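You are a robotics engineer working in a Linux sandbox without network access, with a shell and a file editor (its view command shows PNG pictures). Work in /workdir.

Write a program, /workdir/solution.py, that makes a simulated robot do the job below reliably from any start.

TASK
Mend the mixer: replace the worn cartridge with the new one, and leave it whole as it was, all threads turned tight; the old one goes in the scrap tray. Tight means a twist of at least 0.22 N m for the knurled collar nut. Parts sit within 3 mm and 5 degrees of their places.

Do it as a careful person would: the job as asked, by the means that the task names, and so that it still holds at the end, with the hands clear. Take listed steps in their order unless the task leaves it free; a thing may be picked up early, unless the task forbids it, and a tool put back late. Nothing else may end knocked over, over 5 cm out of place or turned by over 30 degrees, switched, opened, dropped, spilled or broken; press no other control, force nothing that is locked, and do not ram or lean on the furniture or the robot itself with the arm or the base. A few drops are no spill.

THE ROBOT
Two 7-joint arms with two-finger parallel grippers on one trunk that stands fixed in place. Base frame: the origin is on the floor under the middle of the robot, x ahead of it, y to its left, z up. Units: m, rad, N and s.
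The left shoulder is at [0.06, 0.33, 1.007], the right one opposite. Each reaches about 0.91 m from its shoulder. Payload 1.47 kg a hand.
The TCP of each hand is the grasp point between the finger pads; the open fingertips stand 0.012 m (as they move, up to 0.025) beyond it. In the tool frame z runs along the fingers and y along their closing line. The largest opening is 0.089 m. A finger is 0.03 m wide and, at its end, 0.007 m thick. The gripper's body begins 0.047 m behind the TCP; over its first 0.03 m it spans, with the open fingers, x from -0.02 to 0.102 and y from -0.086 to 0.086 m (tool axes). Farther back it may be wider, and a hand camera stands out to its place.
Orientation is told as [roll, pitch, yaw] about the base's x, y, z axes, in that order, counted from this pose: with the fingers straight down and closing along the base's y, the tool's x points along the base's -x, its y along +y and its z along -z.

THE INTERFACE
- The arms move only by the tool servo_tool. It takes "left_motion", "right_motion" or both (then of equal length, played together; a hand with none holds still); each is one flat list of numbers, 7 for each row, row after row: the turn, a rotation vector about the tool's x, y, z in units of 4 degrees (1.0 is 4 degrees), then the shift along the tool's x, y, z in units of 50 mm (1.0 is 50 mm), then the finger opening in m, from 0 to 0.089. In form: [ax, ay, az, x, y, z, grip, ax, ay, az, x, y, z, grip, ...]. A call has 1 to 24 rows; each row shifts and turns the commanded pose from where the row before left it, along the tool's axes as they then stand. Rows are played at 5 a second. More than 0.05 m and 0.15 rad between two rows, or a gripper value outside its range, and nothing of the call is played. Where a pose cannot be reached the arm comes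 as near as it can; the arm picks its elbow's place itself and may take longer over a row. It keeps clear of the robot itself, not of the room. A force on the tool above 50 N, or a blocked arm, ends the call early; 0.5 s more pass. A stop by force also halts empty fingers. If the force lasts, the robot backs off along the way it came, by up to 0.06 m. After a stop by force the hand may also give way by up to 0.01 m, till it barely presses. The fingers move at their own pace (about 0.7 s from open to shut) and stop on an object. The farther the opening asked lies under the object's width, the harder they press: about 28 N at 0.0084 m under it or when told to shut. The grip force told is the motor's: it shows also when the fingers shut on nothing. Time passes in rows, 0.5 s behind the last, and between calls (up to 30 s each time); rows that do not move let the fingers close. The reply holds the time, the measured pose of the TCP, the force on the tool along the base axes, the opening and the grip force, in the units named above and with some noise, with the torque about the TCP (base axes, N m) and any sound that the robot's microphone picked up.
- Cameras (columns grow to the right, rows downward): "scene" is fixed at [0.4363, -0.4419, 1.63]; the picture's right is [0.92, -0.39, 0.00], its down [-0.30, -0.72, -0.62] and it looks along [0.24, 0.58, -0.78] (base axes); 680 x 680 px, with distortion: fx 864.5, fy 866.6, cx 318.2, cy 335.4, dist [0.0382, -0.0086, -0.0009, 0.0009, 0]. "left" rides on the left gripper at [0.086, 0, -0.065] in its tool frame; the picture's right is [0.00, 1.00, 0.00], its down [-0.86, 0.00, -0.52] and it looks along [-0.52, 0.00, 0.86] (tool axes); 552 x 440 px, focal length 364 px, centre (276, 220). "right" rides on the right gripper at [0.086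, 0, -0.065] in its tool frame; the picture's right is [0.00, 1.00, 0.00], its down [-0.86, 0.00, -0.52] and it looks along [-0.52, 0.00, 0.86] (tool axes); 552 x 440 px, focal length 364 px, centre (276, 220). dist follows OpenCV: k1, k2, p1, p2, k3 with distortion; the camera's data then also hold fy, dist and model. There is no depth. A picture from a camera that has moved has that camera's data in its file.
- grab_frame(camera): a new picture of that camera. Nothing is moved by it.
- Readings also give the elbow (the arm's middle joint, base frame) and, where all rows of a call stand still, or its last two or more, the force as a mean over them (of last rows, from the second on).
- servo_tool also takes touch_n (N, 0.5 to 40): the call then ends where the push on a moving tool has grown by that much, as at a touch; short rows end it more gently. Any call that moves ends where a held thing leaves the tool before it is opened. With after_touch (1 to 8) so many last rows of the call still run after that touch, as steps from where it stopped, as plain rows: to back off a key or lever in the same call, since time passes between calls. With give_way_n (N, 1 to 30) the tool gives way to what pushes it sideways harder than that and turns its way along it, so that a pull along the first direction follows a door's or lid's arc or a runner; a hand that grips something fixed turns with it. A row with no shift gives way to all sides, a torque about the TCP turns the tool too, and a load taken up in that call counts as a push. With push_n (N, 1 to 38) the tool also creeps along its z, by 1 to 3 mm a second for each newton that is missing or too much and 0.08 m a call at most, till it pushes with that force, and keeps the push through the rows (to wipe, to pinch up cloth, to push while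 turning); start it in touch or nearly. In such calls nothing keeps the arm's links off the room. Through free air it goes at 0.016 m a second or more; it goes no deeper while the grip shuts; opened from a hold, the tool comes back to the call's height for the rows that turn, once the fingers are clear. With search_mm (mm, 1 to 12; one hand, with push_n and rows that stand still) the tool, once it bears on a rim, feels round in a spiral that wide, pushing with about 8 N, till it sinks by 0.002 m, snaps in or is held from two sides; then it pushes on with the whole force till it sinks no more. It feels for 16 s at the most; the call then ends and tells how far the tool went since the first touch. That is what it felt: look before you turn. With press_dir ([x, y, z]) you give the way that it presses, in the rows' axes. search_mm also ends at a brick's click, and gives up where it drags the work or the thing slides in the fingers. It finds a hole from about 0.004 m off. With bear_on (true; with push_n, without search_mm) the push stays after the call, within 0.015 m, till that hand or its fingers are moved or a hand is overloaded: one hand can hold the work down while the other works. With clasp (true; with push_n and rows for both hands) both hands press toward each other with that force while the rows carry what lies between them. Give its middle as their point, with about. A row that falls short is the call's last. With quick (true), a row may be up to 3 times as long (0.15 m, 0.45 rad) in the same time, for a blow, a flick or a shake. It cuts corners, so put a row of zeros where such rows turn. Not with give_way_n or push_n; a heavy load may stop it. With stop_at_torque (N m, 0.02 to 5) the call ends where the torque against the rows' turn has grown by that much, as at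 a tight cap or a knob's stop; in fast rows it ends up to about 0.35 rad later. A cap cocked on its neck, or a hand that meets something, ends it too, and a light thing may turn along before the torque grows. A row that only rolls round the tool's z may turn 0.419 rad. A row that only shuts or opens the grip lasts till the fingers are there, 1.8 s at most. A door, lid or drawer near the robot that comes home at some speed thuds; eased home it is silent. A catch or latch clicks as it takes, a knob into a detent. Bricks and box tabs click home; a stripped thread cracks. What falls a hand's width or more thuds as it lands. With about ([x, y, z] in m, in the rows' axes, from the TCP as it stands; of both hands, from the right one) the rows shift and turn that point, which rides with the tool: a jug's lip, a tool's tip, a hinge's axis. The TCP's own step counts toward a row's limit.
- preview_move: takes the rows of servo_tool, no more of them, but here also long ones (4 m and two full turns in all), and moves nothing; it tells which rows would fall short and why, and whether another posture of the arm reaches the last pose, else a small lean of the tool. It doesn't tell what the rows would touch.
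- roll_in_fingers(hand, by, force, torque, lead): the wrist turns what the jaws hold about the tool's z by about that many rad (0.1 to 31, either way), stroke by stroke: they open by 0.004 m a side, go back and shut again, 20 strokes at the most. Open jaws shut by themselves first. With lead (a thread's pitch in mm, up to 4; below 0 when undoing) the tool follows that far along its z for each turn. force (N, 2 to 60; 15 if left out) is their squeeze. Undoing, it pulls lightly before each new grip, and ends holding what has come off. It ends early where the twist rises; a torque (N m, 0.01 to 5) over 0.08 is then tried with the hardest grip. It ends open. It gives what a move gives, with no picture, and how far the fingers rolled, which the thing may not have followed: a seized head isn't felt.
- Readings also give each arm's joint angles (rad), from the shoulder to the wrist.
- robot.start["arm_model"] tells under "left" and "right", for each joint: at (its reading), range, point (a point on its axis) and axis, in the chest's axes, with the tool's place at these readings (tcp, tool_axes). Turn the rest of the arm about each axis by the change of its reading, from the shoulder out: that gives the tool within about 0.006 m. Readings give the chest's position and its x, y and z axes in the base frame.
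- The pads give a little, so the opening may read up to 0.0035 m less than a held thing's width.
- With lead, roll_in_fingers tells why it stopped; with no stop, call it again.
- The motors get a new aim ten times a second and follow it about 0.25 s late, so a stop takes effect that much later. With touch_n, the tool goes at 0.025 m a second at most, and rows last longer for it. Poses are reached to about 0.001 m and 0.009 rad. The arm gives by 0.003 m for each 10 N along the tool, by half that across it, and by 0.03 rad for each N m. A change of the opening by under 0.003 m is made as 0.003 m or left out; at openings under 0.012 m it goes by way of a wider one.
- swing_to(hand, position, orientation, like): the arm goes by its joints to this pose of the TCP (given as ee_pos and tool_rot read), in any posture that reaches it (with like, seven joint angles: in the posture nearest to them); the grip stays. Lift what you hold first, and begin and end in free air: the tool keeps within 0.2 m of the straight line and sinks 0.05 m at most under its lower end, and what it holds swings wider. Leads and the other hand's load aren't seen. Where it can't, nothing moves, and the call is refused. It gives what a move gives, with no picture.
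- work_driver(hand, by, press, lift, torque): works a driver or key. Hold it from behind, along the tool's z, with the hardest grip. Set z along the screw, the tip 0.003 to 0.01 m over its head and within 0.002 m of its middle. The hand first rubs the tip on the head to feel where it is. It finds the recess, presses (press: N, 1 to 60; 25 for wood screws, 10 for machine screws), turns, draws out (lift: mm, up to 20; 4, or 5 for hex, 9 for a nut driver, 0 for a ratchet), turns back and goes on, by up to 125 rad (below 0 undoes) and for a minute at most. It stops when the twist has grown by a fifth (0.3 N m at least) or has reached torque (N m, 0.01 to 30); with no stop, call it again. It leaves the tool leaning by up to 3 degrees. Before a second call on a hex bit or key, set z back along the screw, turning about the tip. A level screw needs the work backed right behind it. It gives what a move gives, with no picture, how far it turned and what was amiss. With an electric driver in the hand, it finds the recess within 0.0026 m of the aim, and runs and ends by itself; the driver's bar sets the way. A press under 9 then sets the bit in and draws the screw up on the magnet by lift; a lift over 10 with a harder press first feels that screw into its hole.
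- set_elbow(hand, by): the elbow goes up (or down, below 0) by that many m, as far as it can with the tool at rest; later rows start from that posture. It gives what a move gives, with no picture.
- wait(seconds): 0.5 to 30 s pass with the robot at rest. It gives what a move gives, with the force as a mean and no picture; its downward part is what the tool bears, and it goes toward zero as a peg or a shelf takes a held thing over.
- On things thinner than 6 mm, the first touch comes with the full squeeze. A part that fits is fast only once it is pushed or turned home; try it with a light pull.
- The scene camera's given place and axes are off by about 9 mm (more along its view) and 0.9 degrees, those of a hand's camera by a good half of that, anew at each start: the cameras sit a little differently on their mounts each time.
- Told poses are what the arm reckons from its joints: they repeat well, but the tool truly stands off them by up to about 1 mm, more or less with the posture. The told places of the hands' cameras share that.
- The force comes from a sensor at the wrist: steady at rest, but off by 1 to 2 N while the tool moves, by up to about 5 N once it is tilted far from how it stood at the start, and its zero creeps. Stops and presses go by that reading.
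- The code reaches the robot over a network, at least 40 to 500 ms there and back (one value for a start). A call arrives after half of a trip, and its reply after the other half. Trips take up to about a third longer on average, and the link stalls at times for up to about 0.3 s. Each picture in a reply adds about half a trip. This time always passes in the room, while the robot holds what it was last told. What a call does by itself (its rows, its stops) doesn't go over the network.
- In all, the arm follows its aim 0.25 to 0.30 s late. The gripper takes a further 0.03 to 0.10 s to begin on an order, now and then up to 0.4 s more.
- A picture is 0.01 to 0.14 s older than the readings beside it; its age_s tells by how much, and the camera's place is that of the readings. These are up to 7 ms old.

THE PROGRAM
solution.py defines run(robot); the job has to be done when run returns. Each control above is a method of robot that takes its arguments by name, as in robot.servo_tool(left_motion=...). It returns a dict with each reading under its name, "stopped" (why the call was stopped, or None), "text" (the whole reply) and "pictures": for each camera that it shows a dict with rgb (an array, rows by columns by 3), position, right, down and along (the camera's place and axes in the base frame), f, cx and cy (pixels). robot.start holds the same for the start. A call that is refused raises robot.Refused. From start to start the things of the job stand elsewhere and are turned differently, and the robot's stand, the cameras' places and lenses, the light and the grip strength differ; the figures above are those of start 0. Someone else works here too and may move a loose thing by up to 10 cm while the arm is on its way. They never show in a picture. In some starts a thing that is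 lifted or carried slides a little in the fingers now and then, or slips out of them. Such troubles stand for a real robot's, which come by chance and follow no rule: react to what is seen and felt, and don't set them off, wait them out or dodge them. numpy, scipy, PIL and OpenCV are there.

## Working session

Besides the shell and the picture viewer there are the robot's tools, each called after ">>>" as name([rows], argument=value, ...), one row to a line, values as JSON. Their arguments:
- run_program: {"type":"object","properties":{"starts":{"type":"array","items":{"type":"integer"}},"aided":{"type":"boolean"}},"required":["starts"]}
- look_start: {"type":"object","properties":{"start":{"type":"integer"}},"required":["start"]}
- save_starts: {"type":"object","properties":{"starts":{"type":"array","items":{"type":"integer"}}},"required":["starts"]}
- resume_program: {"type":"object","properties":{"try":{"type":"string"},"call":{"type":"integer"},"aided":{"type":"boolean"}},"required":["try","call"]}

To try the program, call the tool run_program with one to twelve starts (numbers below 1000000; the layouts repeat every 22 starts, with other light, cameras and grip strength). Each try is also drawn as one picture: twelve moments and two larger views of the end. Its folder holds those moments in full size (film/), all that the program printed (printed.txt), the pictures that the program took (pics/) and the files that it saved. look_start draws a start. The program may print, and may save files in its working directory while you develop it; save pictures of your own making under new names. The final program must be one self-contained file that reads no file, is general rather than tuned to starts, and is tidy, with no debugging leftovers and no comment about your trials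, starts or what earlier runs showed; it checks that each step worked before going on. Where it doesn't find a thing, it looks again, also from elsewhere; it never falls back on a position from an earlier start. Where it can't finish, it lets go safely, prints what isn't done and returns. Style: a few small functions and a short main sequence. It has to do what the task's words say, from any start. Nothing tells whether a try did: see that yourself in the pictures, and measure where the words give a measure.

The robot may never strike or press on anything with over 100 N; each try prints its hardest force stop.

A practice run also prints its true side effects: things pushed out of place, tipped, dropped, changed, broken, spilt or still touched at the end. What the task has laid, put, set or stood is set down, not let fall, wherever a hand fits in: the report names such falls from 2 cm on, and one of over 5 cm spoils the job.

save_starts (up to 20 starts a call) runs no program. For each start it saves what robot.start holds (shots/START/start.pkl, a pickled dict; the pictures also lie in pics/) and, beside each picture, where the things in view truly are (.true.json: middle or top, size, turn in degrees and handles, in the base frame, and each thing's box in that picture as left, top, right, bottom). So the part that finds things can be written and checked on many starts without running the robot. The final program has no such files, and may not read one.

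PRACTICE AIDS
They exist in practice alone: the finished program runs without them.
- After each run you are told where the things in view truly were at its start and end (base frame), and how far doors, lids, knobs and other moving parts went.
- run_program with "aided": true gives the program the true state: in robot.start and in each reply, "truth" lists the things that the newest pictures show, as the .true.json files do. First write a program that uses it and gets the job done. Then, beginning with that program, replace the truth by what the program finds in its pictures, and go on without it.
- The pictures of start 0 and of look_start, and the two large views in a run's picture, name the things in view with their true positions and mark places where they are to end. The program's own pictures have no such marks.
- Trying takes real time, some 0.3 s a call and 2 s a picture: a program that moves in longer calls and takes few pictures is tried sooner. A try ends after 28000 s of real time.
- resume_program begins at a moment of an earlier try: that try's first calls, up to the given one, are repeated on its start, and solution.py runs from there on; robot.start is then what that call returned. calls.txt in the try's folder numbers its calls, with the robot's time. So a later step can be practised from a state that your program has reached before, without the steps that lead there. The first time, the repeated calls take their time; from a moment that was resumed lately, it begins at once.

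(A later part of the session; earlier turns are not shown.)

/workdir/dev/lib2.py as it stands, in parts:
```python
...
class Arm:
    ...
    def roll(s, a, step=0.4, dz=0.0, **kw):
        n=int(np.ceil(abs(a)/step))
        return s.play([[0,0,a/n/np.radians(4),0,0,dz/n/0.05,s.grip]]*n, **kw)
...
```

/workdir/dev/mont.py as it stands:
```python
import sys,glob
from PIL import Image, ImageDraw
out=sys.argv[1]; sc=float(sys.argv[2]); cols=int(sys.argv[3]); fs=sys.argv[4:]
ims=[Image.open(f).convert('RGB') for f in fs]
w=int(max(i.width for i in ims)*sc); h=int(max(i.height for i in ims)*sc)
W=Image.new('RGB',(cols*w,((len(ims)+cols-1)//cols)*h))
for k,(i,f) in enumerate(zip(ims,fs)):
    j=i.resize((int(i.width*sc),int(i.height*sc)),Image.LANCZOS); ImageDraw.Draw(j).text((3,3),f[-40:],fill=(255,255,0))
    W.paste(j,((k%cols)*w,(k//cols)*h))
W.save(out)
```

```bash
cd /workdir; ls runs runs/*start1; d=$(ls -d runs/*start1 | tail -1); cut -c1-250 $d/printed.txt | head -30; python3 dev/mont.py /tmp/m.png 0.9 4 $(ls $d/pics/*left.png | tail -n 12)
```

```text
runs:
003_start4
004_start0
005_start0
006_start0
007_start0
008_start0
009_start5
010_start5
011_start1
011_start13
011_start14
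011_start7
011_start8

runs/011_start1:
calls.txt
film
film.png
pics
printed.txt
shots.pkl
solution.py
[0.644 0.148 1.025] [ 0.555 -2.321]
 t 10.0 p [0.6443 0.1487 1.0242] rot [-0.005, -0.248, -1.134] gap 0.0887 F [ 0.1  0.1 -0.1] T [-0.04 -0.02 -0.01] q7 2.023 
[0.69  0.107 1.024] [ 0.649 -1.643]
 t 12.8 p [0.6894 0.1065 1.0258] rot [0.005, 0.0, -1.841] gap 0.0887 F [0.2 0.2 0.4] T [-0.04  0.02 -0.02] q7 1.546 
[0.676 0.068 1.029] [ 0.604 -0.884]
 t 16.0 p [0.6755 0.0677 1.029 ] rot [-0.002, 0.304, -2.637] gap 0.0887 F [0.  0.2 0.5] T [-0.03  0.   -0.02] q7 0.895 
[0.635 0.089 1.031] [ 0.461 -0.   ]
 t 19.2 p [0.6349 0.0882 1.0319] rot [0.002, 0.595, 2.744] gap 0.0887 F [-0.5  0.6  0. ] T [-0.07 -0.11 -0.02] q7 -0.068 
[0.679 0.075 1.029] [0.604 0.884]
 t 22.5 p [0.6785 0.075  1.0287] rot [0.0, 0.306, 1.848] gap 0.0887 F [-0.1  0.7 -0.2] T [-0.14 -0.02 -0.01] q7 -1.091 
[0.661 0.037 1.024] [0.649 1.643]
 t 25.7 p [0.6615 0.0369 1.0249] rot [-0.002, -0.002, 1.037] gap 0.0887 F [-0.4  0.7  0.4] T [-0.12 -0.07 -0.02] q7 -1.676 
[0.599 0.041 1.025] [0.555 2.321]
 t 28.6 p [0.5993 0.0413 1.0244] rot [0.0, -0.248, 0.351] gap 0.0887 F [ 0.2 -0.1 -0.2] T [ 0.01 -0.02  0.  ] q7 -2.183 
[0.576 0.033 0.978] [0.471 2.37 ]
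 t 30.6 p [0.5754 0.0328 0.9785] rot [0.005, -0.598, 0.34] gap 0.0887 F [-0.1 -0.1  0.4] T [ 0.01 -0.03  0.  ] q7 -1.724 
 t 33.8 p [0.5156 0.2077 0.9666] rot [-0.002, 0.0, 1.033] gap 0.0887 F [ 0.1  0.2 -0.1] T [-0.05  0.02  0.  ] q7 -1.848 
 t 35.5 p [0.5423 0.2525 0.8811] rot [0.0, 0.0, 1.032] gap 0.0887 F [0.3 1.1 0.5] T [-0.18  0.03 -0.01] q7 -2.014 
 t 39.0 p [0.5749 0.2551 0.8807] rot [0.004, -0.002, 2.337] gap 0.0887 F [0.1 0.5 0. ] T [-0.07  0.   -0.02] q7 -0.784 
 t 42.4 p [0.5787 0.2922 0.8821] rot [0.004, 0.005, -2.55] gap 0.0887 F [-0.1  0.3  0. ] T [-0.06 -0.02 -0.01] q7 0.459 
```

View /tmp/m.png

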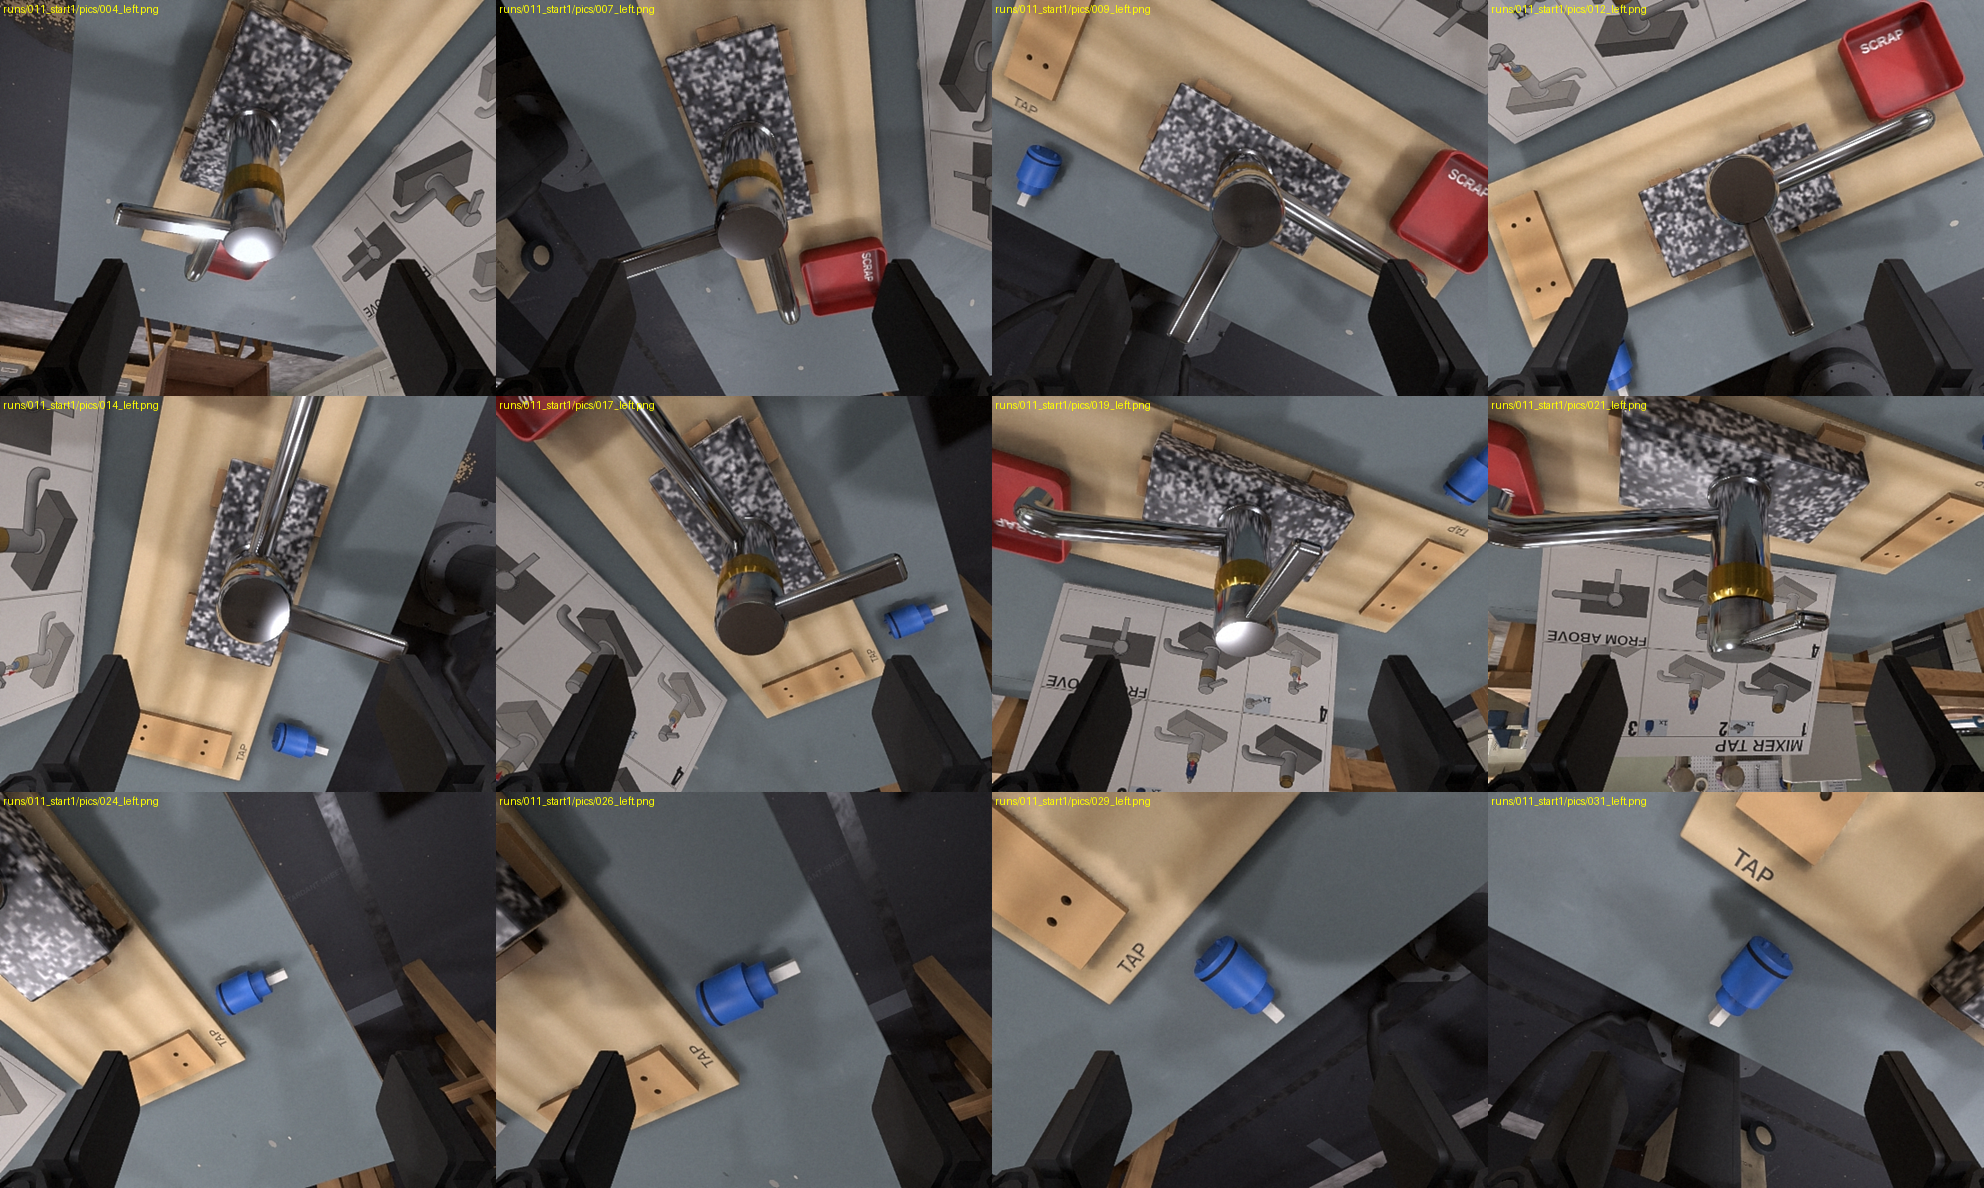

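```bash
cd /workdir && cat > dev/vis.py <<'E'
import numpy as np, cv2, pickle, glob, time
from scipy.spatial.transform import Rotation as Rot
from scipy.optimize import least_squares
from scipy.ndimage import map_coordinates
UP = np.array([0.0, 0.0, 1.0])
def unit(v):
    return v / np.linalg.norm(v, axis=-1, keepdims=True)
def turn(v):
    return Rot.from_rotvec(v).as_matrix()
def flat(a):
    return np.array([np.cos(a), np.sin(a), 0.0])

class View:
    def __init__(self, pic, mount=np.zeros(6)):
        self.pic, self.rgb = pic, np.ascontiguousarray(pic['rgb'])
        self.K = np.array([[pic['f'], 0, pic['cx']], [0, pic.get('fy', pic['f']), pic['cy']], [0, 0, 1.0]])
        if 'dist' in pic:
            self.rgb = cv2.undistort(self.rgb, self.K, np.array(pic['dist'], float))
        self.remount(mount)
    def remount(self, mount):
        told = Rot.from_matrix([self.pic[k] for k in ('right', 'down', 'along')]).as_matrix()
        self.axes = turn(mount[:3]) @ told
        self.eye = np.array(self.pic['position']) + mount[3:6] @ told
    def project(self, points):
        p = (points - self.eye) @ (self.K @ self.axes).T
        return p[..., :2] / np.maximum(p[..., 2:], 1e-6)
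    def rays(self, px):
        px = np.asarray(px, float)
        return unit(np.concatenate([px, np.ones_like(px[..., :1])], -1) @ np.linalg.inv(self.K).T @ self.axes)
    def on_level(self, px, z):
        r = self.rays(px)
        return self.eye + r * (z - self.eye[2]) / r[..., 2:]

def ray_gaps(a, b, pa, pb):
    ra, rb, base = a.rays(pa), b.rays(pb), unit(b.eye - a.eye)
    na, nb = np.cross(base, ra), np.cross(base, rb)
    return a.K[0, 0] * (na * rb).sum(1) / np.sqrt((na ** 2).sum(1) + (nb ** 2).sum(1))

def calibrate(views, verbose=False, off=0.0):
    sift = cv2.SIFT_create(1500, contrastThreshold=0.02, enable_precise_upscale=True)
    feats = [sift.detectAndCompute(cv2.cvtColor(v.rgb, cv2.COLOR_RGB2GRAY), None) for v in views]
    pairs = []
    for i in range(len(views)):
        for j in range(i):
            (ka, da), (kb, db) = feats[i], feats[j]
            good = [m for m, n in cv2.BFMatcher().knnMatch(da, db, k=2) if m.distance < 0.75 * n.distance]
            if len(good) < 8: continue
            pa = np.array([ka[m.queryIdx].pt for m in good])+off; pb = np.array([kb[m.trainIdx].pt for m in good])+off
            keep = (np.abs(ray_gaps(views[i], views[j], pa, pb)) < 25) & (np.linalg.norm(pa - pb, axis=1) > 2)
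            pairs.append((views[i], views[j], pa[keep], pb[keep]))
    def misfit(m):
        for v in views: v.remount(m)
        return np.concatenate([ray_gaps(*p) for p in pairs])
    m = np.zeros(6)
    for scale in (4, 1.5, 0.5):
        m = least_squares(misfit, m, loss='cauchy', f_scale=scale, x_scale=0.01).x
    e = misfit(m)
    if verbose: print('n', len(e), 'inl', (np.abs(e) < 1).sum(), 'med', np.median(np.abs(e)).round(3), (m*1000).round(2), [len(p[2]) for p in pairs])
    return m, pairs

def meet(views, pxs):
    A = np.zeros((3,3)); b = np.zeros(3)
    for v, p in zip(views, pxs):
        r = v.rays(p); P = np.eye(3) - np.outer(r, r); A += P; b += P @ v.eye
    return np.linalg.solve(A, b)
E
cat > /tmp/c1.py <<'E'
import sys; sys.path.insert(0,'/workdir/dev')
from vis import *
for s in [1,8,13,14,7]:
    st,shots=pickle.load(open(f'/workdir/runs/011_start{s}/shots.pkl','rb'))
    t=time.time()
    for idx,off in [(range(8),0),(range(8),0.5),([0,1,2,3],0),([3,4,5,6,7],0),([1,3,5,6],0)]:
        V=[View(shots[i]) for i in idx]
        m,pairs=calibrate(V,True,off)
    print(time.time()-t)
E
python3 /tmp/c1.py | cut -c1-220
```

```text
n 4422 inl 4139 med 0.126 [  4.17   4.53  -0.27  -3.12   1.43 -14.93] [251, 217, 315, 225, 257, 301, 115, 154, 224, 234, 126, 97, 98, 154, 197, 126, 94, 76, 126, 122, 206, 53, 52, 42, 60, 71, 104, 325]
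n 4421 inl 4137 med 0.125 [  3.81   5.59  -0.65  -3.23   1.07 -14.11] [251, 217, 315, 224, 257, 301, 115, 154, 224, 234, 126, 97, 98, 154, 197, 126, 94, 76, 126, 122, 206, 53, 52, 42, 60, 71, 104, 325]
n 1566 inl 1503 med 0.089 [ 12.68   3.89  -2.72  -3.34  -1.82 -19.33] [251, 217, 315, 225, 257, 301]
n 1599 inl 1506 med 0.12 [ 3.14  4.77 -2.71 -3.06  1.77 -8.3 ] [234, 154, 197, 126, 122, 206, 60, 71, 104, 325]
n 934 inl 874 med 0.157 [10.97  2.65 -3.46 -3.78 -1.03 -6.15] [257, 97, 154, 94, 126, 206]
3.693666696548462
n 4264 inl 3944 med 0.153 [-5.81 -5.   -5.99  0.49 -0.61  2.59] [246, 201, 299, 195, 223, 330, 87, 132, 253, 223, 106, 91, 117, 145, 151, 176, 137, 95, 139, 81, 166, 85, 63, 41, 53, 39, 72, 318]
n 4265 inl 3946 med 0.154 [-6.44 -3.86 -6.39  0.42 -0.86  3.01] [246, 201, 299, 195, 223, 330, 87, 132, 253, 223, 106, 92, 117, 145, 151, 176, 137, 95, 139, 81, 166, 85, 63, 41, 53, 39, 72, 318]
n 1494 inl 1413 med 0.083 [-5.82 -4.99 -7.65  0.78 -1.01  6.06] [246, 201, 299, 195, 223, 330]
n 1387 inl 1303 med 0.096 [-3.23 -5.43 -5.18  0.42 -1.45  1.82] [223, 145, 151, 139, 81, 166, 53, 39, 72, 318]
n 901 inl 837 med 0.086 [-4.05 -5.09 -5.4   0.44 -1.34  0.86] [223, 91, 145, 137, 139, 166]
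3.194478988647461
n 4437 inl 4115 med 0.146 [ 0.66 -3.15 -3.44 -0.89  1.    6.84] [247, 197, 312, 210, 254, 302, 106, 150, 212, 225, 150, 105, 107, 159, 192, 147, 88, 68, 117, 110, 197, 74, 65, 54, 77, 80, 117, 315]
n 4436 inl 4112 med 0.145 [ 0.1  -2.09 -3.8  -0.99  0.73  7.31] [247, 197, 312, 210, 254, 302, 106, 150, 212, 225, 150, 105, 107, 159, 192, 146, 88, 68, 117, 110, 197, 74, 65, 54, 77, 80, 117, 315]
n 1522 inl 1451 med 0.088 [ 2.35 -9.7  10.81 -2.55  0.87 15.47] [247, 197, 312, 210, 254, 302]
n 1589 inl 1491 med 0.116 [ 0.85 -3.02 -4.21 -0.6   1.33  6.77] [225, 159, 192, 117, 110, 197, 77, 80, 117, 315]
n 920 inl 849 med 0.112 [-0.2  -3.94 -1.55 -1.06  1.23  4.73] [254, 105, 159, 88, 117, 197]
3.089686393737793
n 4566 inl 4273 med 0.2 [ 0.63  1.79  5.88  2.24  1.25 -4.56] [254, 211, 333, 221, 247, 296, 109, 144, 198, 228, 146, 100, 96, 186, 144, 152, 93, 71, 154, 92, 255, 64, 65, 43, 105, 72, 139, 348]
n 4564 inl 4279 med 0.199 [ 0.12  3.04  5.56  2.2   0.96 -4.16] [254, 211, 333, 219, 247, 296, 109, 144, 198, 228, 146, 100, 96, 186, 144, 152, 93, 71, 154, 92, 255, 64, 65, 43, 105, 72, 139, 348]
n 1562 inl 1503 med 0.149 [ -3.97  10.66 -13.58   5.35   2.45 -39.04] [254, 211, 333, 221, 247, 296]
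n 1723 inl 1612 med 0.117 [-0.2   1.68  5.81  2.47  1.89  8.03] [228, 186, 144, 154, 92, 255, 105, 72, 139, 348]
n 1035 inl 975 med 0.092 [-0.46 -2.69 14.19  1.26  1.76  7.14] [247, 100, 186, 93, 154, 255]
3.161695718765259
n 3536 inl 3421 med 0.126 [-7.46 10.13 -0.65  0.6   3.51 -8.88] [247, 178, 228, 179, 197, 206, 84, 113, 180, 145, 102, 70, 85, 120, 143, 113, 74, 55, 98, 81, 160, 70, 58, 33, 78, 56, 120, 263]
n 3536 inl 3422 med 0.126 [-8.47 11.3  -0.94  0.53  3.39 -8.44] [247, 178, 228, 179, 197, 206, 84, 113, 180, 145, 102, 70, 85, 120, 143, 113, 74, 55, 98, 81, 160, 70, 58, 33, 78, 56, 120, 263]
n 1235 inl 1215 med 0.077 [-12.02  14.76 -17.     1.75   4.76 -15.54] [247, 178, 228, 179, 197, 206]
n 1264 inl 1218 med 0.118 [ -5.02   9.7   -2.46   0.47   2.76 -13.2 ] [145, 120, 143, 98, 81, 160, 78, 56, 120, 263]
n 719 inl 695 med 0.084 [ -8.85   7.52   1.43  -0.13   4.17 -19.58] [197, 70, 120, 74, 98, 160]
2.8020944595336914
```

```bash
cd /workdir && cat > /tmp/c1.py <<'E'
import sys; sys.path.insert(0,'/workdir/dev')
from vis import *
def tri(pairs):
    P=[]
    for a,b,pa,pb in pairs:
        if np.linalg.norm(a.eye-b.eye)<0.08: continue
        g=np.abs(ray_gaps(a,b,pa,pb))<0.7
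        for p,q in zip(pa[g],pb[g]): P.append(meet([a,b],[p,q]))
    return np.array(P)
for s in [1,8,13,14,7]:
    st,shots=pickle.load(open(f'/workdir/runs/011_start{s}/shots.pkl','rb'))
    shots=shots+[st['left']]
    nut=[t for t in shots[0]['truth'] if 'nut' in t['name']][0]['centre']
    for idx,off in [(range(13),0.5),([0,2,3,4,6,7,12],0.5),([0,2,3,4,6,8,10,12],0.5)]:
        V=[View(shots[i]) for i in idx]
        m,pairs=calibrate(V,False,off)
        P=tri(pairs); g=(np.abs(P[:,0]-nut[0])<0.045)&(np.abs(P[:,1]-nut[1])<0.09)
        print(s,(m*1000).round(1), 'granite z',np.median(P[g,2]).round(4))
E
python3 /tmp/c1.py | cut -c1-220
```

```text
1 [ 4.8  5.3  0.4 -3.2  0.7 -7.8] granite z 0.7898
1 [ 4.6  5.5  0.8 -3.2  0.8 -7.5] granite z 0.7899
1 [ 4.5  4.8  0.6 -3.4  0.8 -7.7] granite z 0.7899
8 [-6.5 -4.  -5.6  0.4 -0.8 -0.5] granite z 0.7897
8 [-6.1 -3.8 -6.   0.5 -0.9 -0.8] granite z 0.7899
8 [-6.7 -3.6 -5.6  0.6 -0.6 -0.6] granite z 0.7899
13 [-0.8 -3.4 -0.5 -1.3  1.1  5.6] granite z 0.7887
13 [ 1.3 -3.5 -2.1 -1.3  0.4  6. ] granite z 0.789
13 [-0.7 -3.8 -0.5 -1.4  1.2  5.4] granite z 0.789
14 [ 2.3  5.2 -2.4  2.5  0.1  0.7] granite z 0.7895
14 [-1.3  4.9  1.8  2.6  1.2 -0.5] granite z 0.789
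14 [ 1.3  5.7 -0.5  2.7  0.2  1. ] granite z 0.789
7 [-6.3  7.9  5.4 -0.3  2.7 -6.8] granite z 0.7904
7 [-4.9  9.   2.9 -0.1  2.  -3.7] granite z 0.7911
7 [-5.5  7.   4.6 -0.7  2.4 -6.6] granite z 0.7903
```

```bash
cd /workdir && cat >> dev/vis.py <<'E'

def pose(place, R=np.eye(3)):
    T = np.eye(4); T[:3, :3], T[:3, 3] = R, place
    return T
def apply(T, p):
    return p @ T[:3, :3].T + T[:3, 3]
def ring(r, z, n=32):
    a = np.arange(n) * 2 * np.pi / n
    return np.c_[r * np.cos(a), r * np.sin(a), np.full(n, z)]
def along(a, b, step=0.003):
    n = int(np.clip(np.linalg.norm(b - a) / step, 1, 24))
    return np.c_[a + np.outer((np.arange(n) + 0.5) / n, b - a), np.tile(unit(b - a), (n, 1))]
from scipy.spatial import ConvexHull
class Solid:
    def __init__(self, low, high, rims=(1, 1), round_=False):
        self.low, self.high, self.round = low, high, round_
        self.planes = np.unique(ConvexHull(np.r_[low, high]).equations.round(7), axis=0)
        pairs = [(a, b) for r, k in zip((low, high), rims) if k for a, b in zip(r, np.roll(r, 1, 0))]
        if not round_: pairs += zip(low, high)
        self.creases = np.concatenate([along(a, b) for a, b in pairs] + [np.zeros((0, 6))])
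    def edges(self, eye):
        if not self.round: return self.creases
        (r0, _, z0), (r1, _, z1) = self.low[0], self.high[0]
        c = (r0 + (r1 - r0) * (eye[2] - z0) / (z1 - z0)) / max(np.hypot(*eye[:2]), 1e-9)
        if abs(c) >= 1: return self.creases
        out = [flat(np.arctan2(eye[1], eye[0]) + s * np.arccos(c)) for s in (-1, 1)]
        return np.concatenate([self.creases] + [along(r0 * u + z0 * UP, r1 * u + z1 * UP, 0.002) for u in out])
    def hides(self, points, eye):
        n, d = self.planes[:, :3], self.planes[:, 3] + 0.0002
        rate = (eye - points) @ n.T
        t = -(points @ n.T + d) / np.where(np.abs(rate) < 1e-12, 1e-12, rate)
        return np.where(rate < 0, t, 0).max(1).clip(0) < np.where(rate >= 0, t, 1).min(1)
def barrel(r, z0, z1, r1=None, rims=(1, 1)):
    return Solid(ring(r, z0), ring(r1 or r, z1), rims, True)
def block(x0, x1, y, z0, z1, rise=0.0, y0=None):
    y0 = -y if y0 is None else y0
    c = np.array([[x0, y0, 0], [x1, y0, rise], [x1, y, rise], [x0, y, 0]])
    return Solid(c + z0 * UP, c + z1 * UP)

def outline(model, T, view, blockers=()):
    eye = apply(np.linalg.inv(T), view.eye)
    e = np.concatenate([s.edges(eye) for s in model])
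    for s in model:
        e = e[~s.hides(e[:, :3], eye)]
    for s, B in blockers:
        Bi = np.linalg.inv(B)
        e = e[~s.hides(apply(Bi @ T, e[:, :3]), apply(Bi, view.eye))]
    px = view.project(apply(T, e[:, :3]))
    d = view.project(apply(T, e[:, :3] + 1e-4 * e[:, 3:])) - px
    normal = unit(d[:, ::-1] * [1, -1] + 1e-12)
    inside = np.all((px > 3) & (px < np.array(view.rgb.shape[1::-1]) - 4), axis=1)
    return e[inside, :3], px[inside], normal[inside]

def draw(view, items, centre, half=90, zoom=4):
    c = view.project(np.asarray(centre))
    A = np.array([[zoom, 0, zoom * (half - c[0])], [0, zoom, zoom * (half - c[1])]])
    im = cv2.warpAffine(view.rgb, A, (2 * half * zoom,) * 2, flags=cv2.INTER_CUBIC)
    for model, T in items:
        _, px, n = outline(model, T, view)
        for p in px @ A[:, :2].T + A[:, 2]:
            cv2.circle(im, (int(round(p[0])), int(round(p[1]))), 1, (0, 255, 0), -1)
    return im
def save(name, ims, cols):
    from PIL import Image
    while len(ims) % cols: ims.append(ims[0] * 0)
    Image.fromarray(np.vstack([np.hstack(ims[i:i + cols]) for i in range(0, len(ims), cols)])).save(name)
E
cat > /tmp/c2.py <<'E'
import sys; sys.path.insert(0,'/workdir/dev')
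from vis import *
out={}
for s in [1,8,13,14,7]:
    st,shots=pickle.load(open(f'/workdir/runs/011_start{s}/shots.pkl','rb'))
    shots=shots+[st['left']]
    for p in shots: p['cx']-=0.5; p['cy']-=0.5
    V=[View(p) for p in shots]
    m,pairs=calibrate(V)
    out[s]=(V,m,{t['name']:t for p in shots for t in p.get('truth',[])})
pickle.dump(out,open('/tmp/views.pkl','wb'))
E
python3 /tmp/c2.py; cat > /tmp/c3.py <<'E'
import sys; sys.path.insert(0,'/workdir/dev')
from vis import *
out=pickle.load(open('/tmp/views.pkl','rb'))
V,m,T=out[8]
LEVER=[barrel(0.024,0,0.044), block(0.02,0.096,0.011,0.028,0.038,0.006)]
NUT=[barrel(0.0255,0,0.019),barrel(0.0255,0.019,0.024,0.021,rims=(0,1))]
TAP=[block(-0.05,0.05,0.1,-0.12,-0.082),barrel(0.023,-0.082,0)]
ax=np.array([0.68,0.17,0]); R=turn(UP*np.pi)
items=[(LEVER,pose(ax+UP*0.899,R)),(NUT,pose(ax+UP*0.872,R)),(TAP,pose(ax+UP*0.872,R))]
save('/tmp/m.png',[draw(V[i],items,ax+[-0.02,0,0.9],half=130,zoom=3) for i in (0,3,5,7)],2)
E
python3 /tmp/c3.py
```

```text
(no output)
```

View /tmp/m.png

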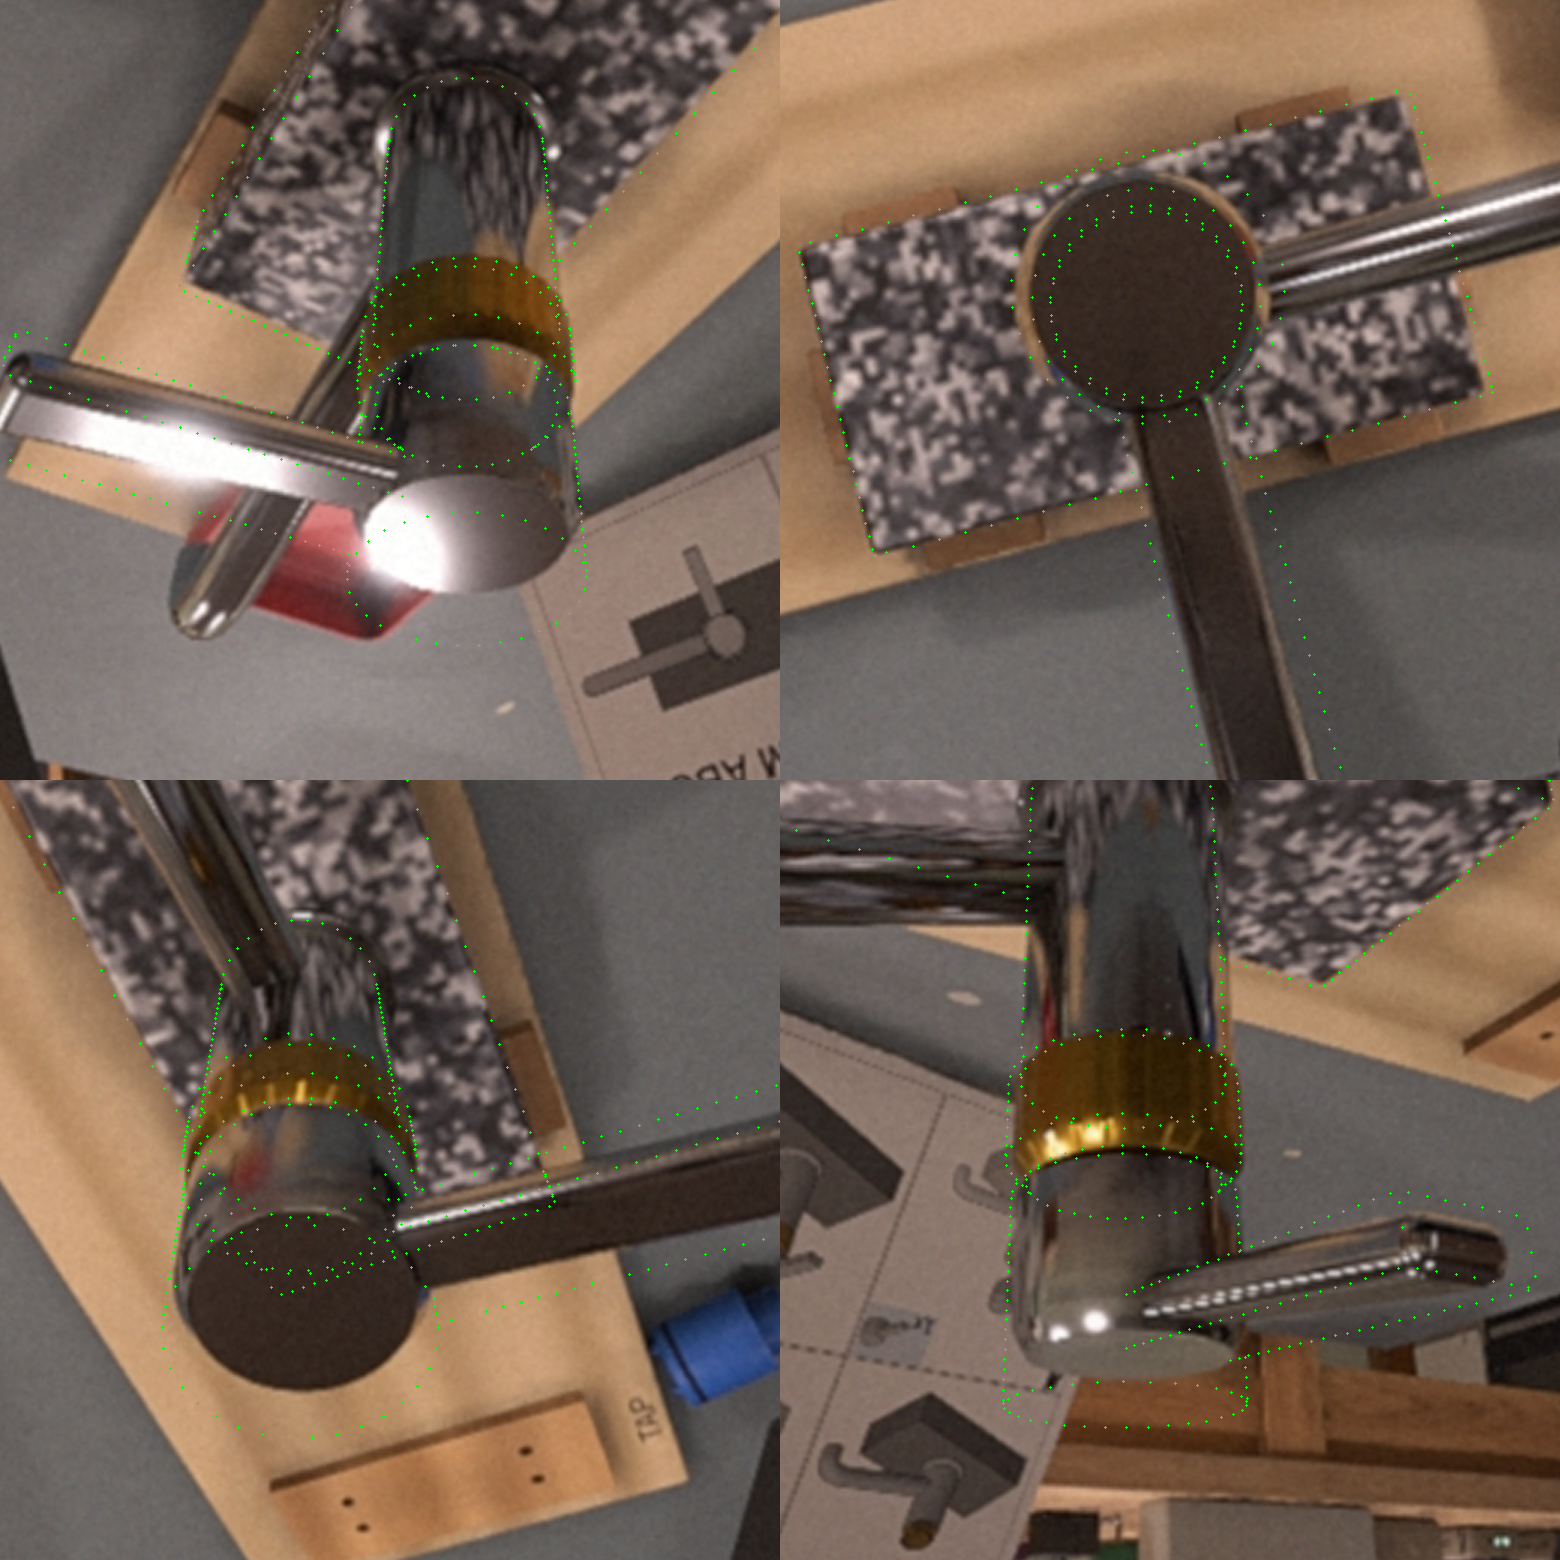

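```bash
cd /workdir; ls; ls dev runs; cat dev/lib2.py
```

```text
dev
pics
runs
shots
solution.py
start0
dev:
e1.py
e2.py
e3.py
e4.py
e5.py
e6.py
e7.py
e8.py
e9.py
lib.py
lib2.py
mont.py
vis.py

runs:
003_start4
004_start0
005_start0
006_start0
007_start0
008_start0
009_start5
010_start5
011_start1
011_start13
011_start14
011_start7
011_start8
import numpy as np, cv2, pickle, time
from scipy.spatial.transform import Rotation as Rot

DOWN = np.diag([-1.0, 1.0, -1.0])
UP = np.array([0.0, 0.0, 1.0])
OPEN = 0.089

def unit(v):
    return v / np.linalg.norm(v, axis=-1, keepdims=True)
def turn(v):
    return Rot.from_rotvec(v).as_matrix()
def wrap(a):
    return (a + np.pi) % (2 * np.pi) - np.pi
def flat(a):
    return np.array([np.cos(a), np.sin(a), 0.0])
def hand_axes(heading, lean=0.0):
    """camera toward heading; lean>0 swings the fingers toward the camera's side"""
    return turn(UP * heading) @ turn([0, -lean, 0]) @ np.diag([1.0, -1.0, -1.0])
def tip_reach(gap):
    return np.interp(gap, [0, 0.024, 0.035, 0.05, 0.07, 0.089], [0.025, 0.025, 0.0244, 0.0229, 0.0186, 0.012])

class Arm:
    def __init__(s, robot, side):
        s.robot, s.side = robot, side
        s.shoulder = np.array([0.06, 0.33 if side=='left' else -0.33, 1.007])
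        s.take(robot.start)
        s.grip = OPEN if s.gap > 0.085 else (0.0 if robot.start[side+'_finger_force']>5 else s.gap)
    def take(s, r):
        k = s.side + '_'
        s.reply = r
        s.pos = np.array(r[k + 'ee_pos'], float)
        s.R = Rot.from_euler('xyz', r[k + 'tool_rot']).as_matrix() @ DOWN
        s.gap = r[k + 'finger_gap']
        s.force = np.array(r.get(k+'mean force', r[k + 'ft_force']), float)
        s.torque = np.array(r[k + 'ft_torque'], float)
        s.joints = np.array(r[k + 'joint angles'], float)
        return r
    def posture(s, pos, R):
        out = pos - s.shoulder
        u = unit(np.cross(np.cross(UP, out), R[:, 2]))
        u = -u
        wrist = pos - 0.247 * R[:, 2] - 0.076 * u
        return np.linalg.norm(wrist - s.shoulder), np.arctan2(-u @ R[:, 1], u @ R[:, 0])
    def rows_to(s, pos, R, step=0.04, swing_step=0.13):
        z0, z1 = s.R[:, 2], R[:, 2]
        c = np.cross(z0, z1); n = np.linalg.norm(c)
        swing = c / max(n, 1e-9) * np.arctan2(n, z0 @ z1)
        M = (turn(swing) @ s.R).T @ R
        roll = np.arctan2(M[1, 0], M[0, 0])
        now = s.joints[6] * (-1 if s.side == 'left' else 1)
        want = s.posture(np.asarray(pos), R)[1] - now
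        roll += 2 * np.pi * np.round((want - roll) / (2 * np.pi))
        d = np.asarray(pos, float) - s.pos
        n = int(max(1, np.ceil(np.linalg.norm(d) / step), np.ceil((np.linalg.norm(swing) + abs(roll)) / swing_step)))
        Rs = [turn(swing * i / n) @ s.R @ turn(UP * roll * i / n) for i in range(n + 1)]
        return [[*(Rot.from_matrix(A.T @ B).as_rotvec() / np.radians(4)), *(A.T @ d / n / 0.05), s.grip] for A, B in zip(Rs, Rs[1:])]
    def play(s, rows, **kw):
        for i in range(0, len(rows), 24):
            r = s.take(s.robot.servo_tool(**{s.side + '_motion': [float(v) for row in rows[i:i + 24] for v in row]}, **kw))
            if r['stopped']:
                break
        return r
    def move(s, pos, R=None, step=0.04, swing_step=0.13, **kw):
        return s.play(s.rows_to(pos, s.R if R is None else R, step, swing_step), **kw)
    def settle(s, pos, R, tol=0.0005):
        for i in range(3):
            if np.linalg.norm(s.pos-pos)<tol: break
            s.move(pos,R)
    def shift(s, d, step=0.04, **kw):
        n=int(np.ceil(np.linalg.norm(d)/step))
        return s.play([[0,0,0,*(s.R.T@np.array(d)/n/0.05),s.grip]]*n, **kw)
    def roll(s, a, step=0.4, dz=0.0, **kw):
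        n=int(np.ceil(abs(a)/step))
        return s.play([[0,0,a/n/np.radians(4),0,0,dz/n/0.05,s.grip]]*n, **kw)
    def jaws(s, g, n=1, **kw):
        s.grip = g
        return s.play([[0]*6+[g]]*n, **kw)
    def heading(s):
        return np.arctan2(s.R[1,0], s.R[0,0])
    def say(s, tag=''):
        r=s.reply
        st=r['stopped']
        print(tag, 't', r['t'], 'p', s.pos, 'rot', r[s.side+'_tool_rot'], 'gap', s.gap, 'F', s.force, 'T', s.torque, 'q7', s.joints[6], 'STOP '+st[:150] if st else '')

def truth(robot, cam='left', names=('nut','cartridge','lever','mixer')):
    r = robot.grab_frame(camera=cam)
    print('    ', ' | '.join(f"{t['name'][:7]} {t['centre']} {t['yaw']} {t['tilt']}" for t in r['truth'] if any(n in t['name'] for n in names)))
    return {t['name']: t for t in r['truth']}
def extra(r):
    print('   ', {k:v for k,v in r.items() if not k.startswith(('left_','right_','chest','truth','text','pict'))})

CAM_AT, CAM_ALONG = np.array([0.086, 0, -0.065]), np.array([-0.517, 0, 0.856])
def view_pose(target, dist, heading, lean):
    R = hand_axes(heading, lean)
    return np.asarray(target) - R @ (CAM_AT + CAM_ALONG * dist), R
SHOTS=[]
def shot(arm, tag=''):
    r = arm.robot.grab_frame(camera=arm.side)
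    p = dict(r['pictures'][arm.side]); p['tcp']=arm.pos.copy(); p['R']=arm.R.copy(); p['truth']=r.get('truth'); p['tag']=tag; p['gap']=arm.gap
    SHOTS.append(p)
    return p
```

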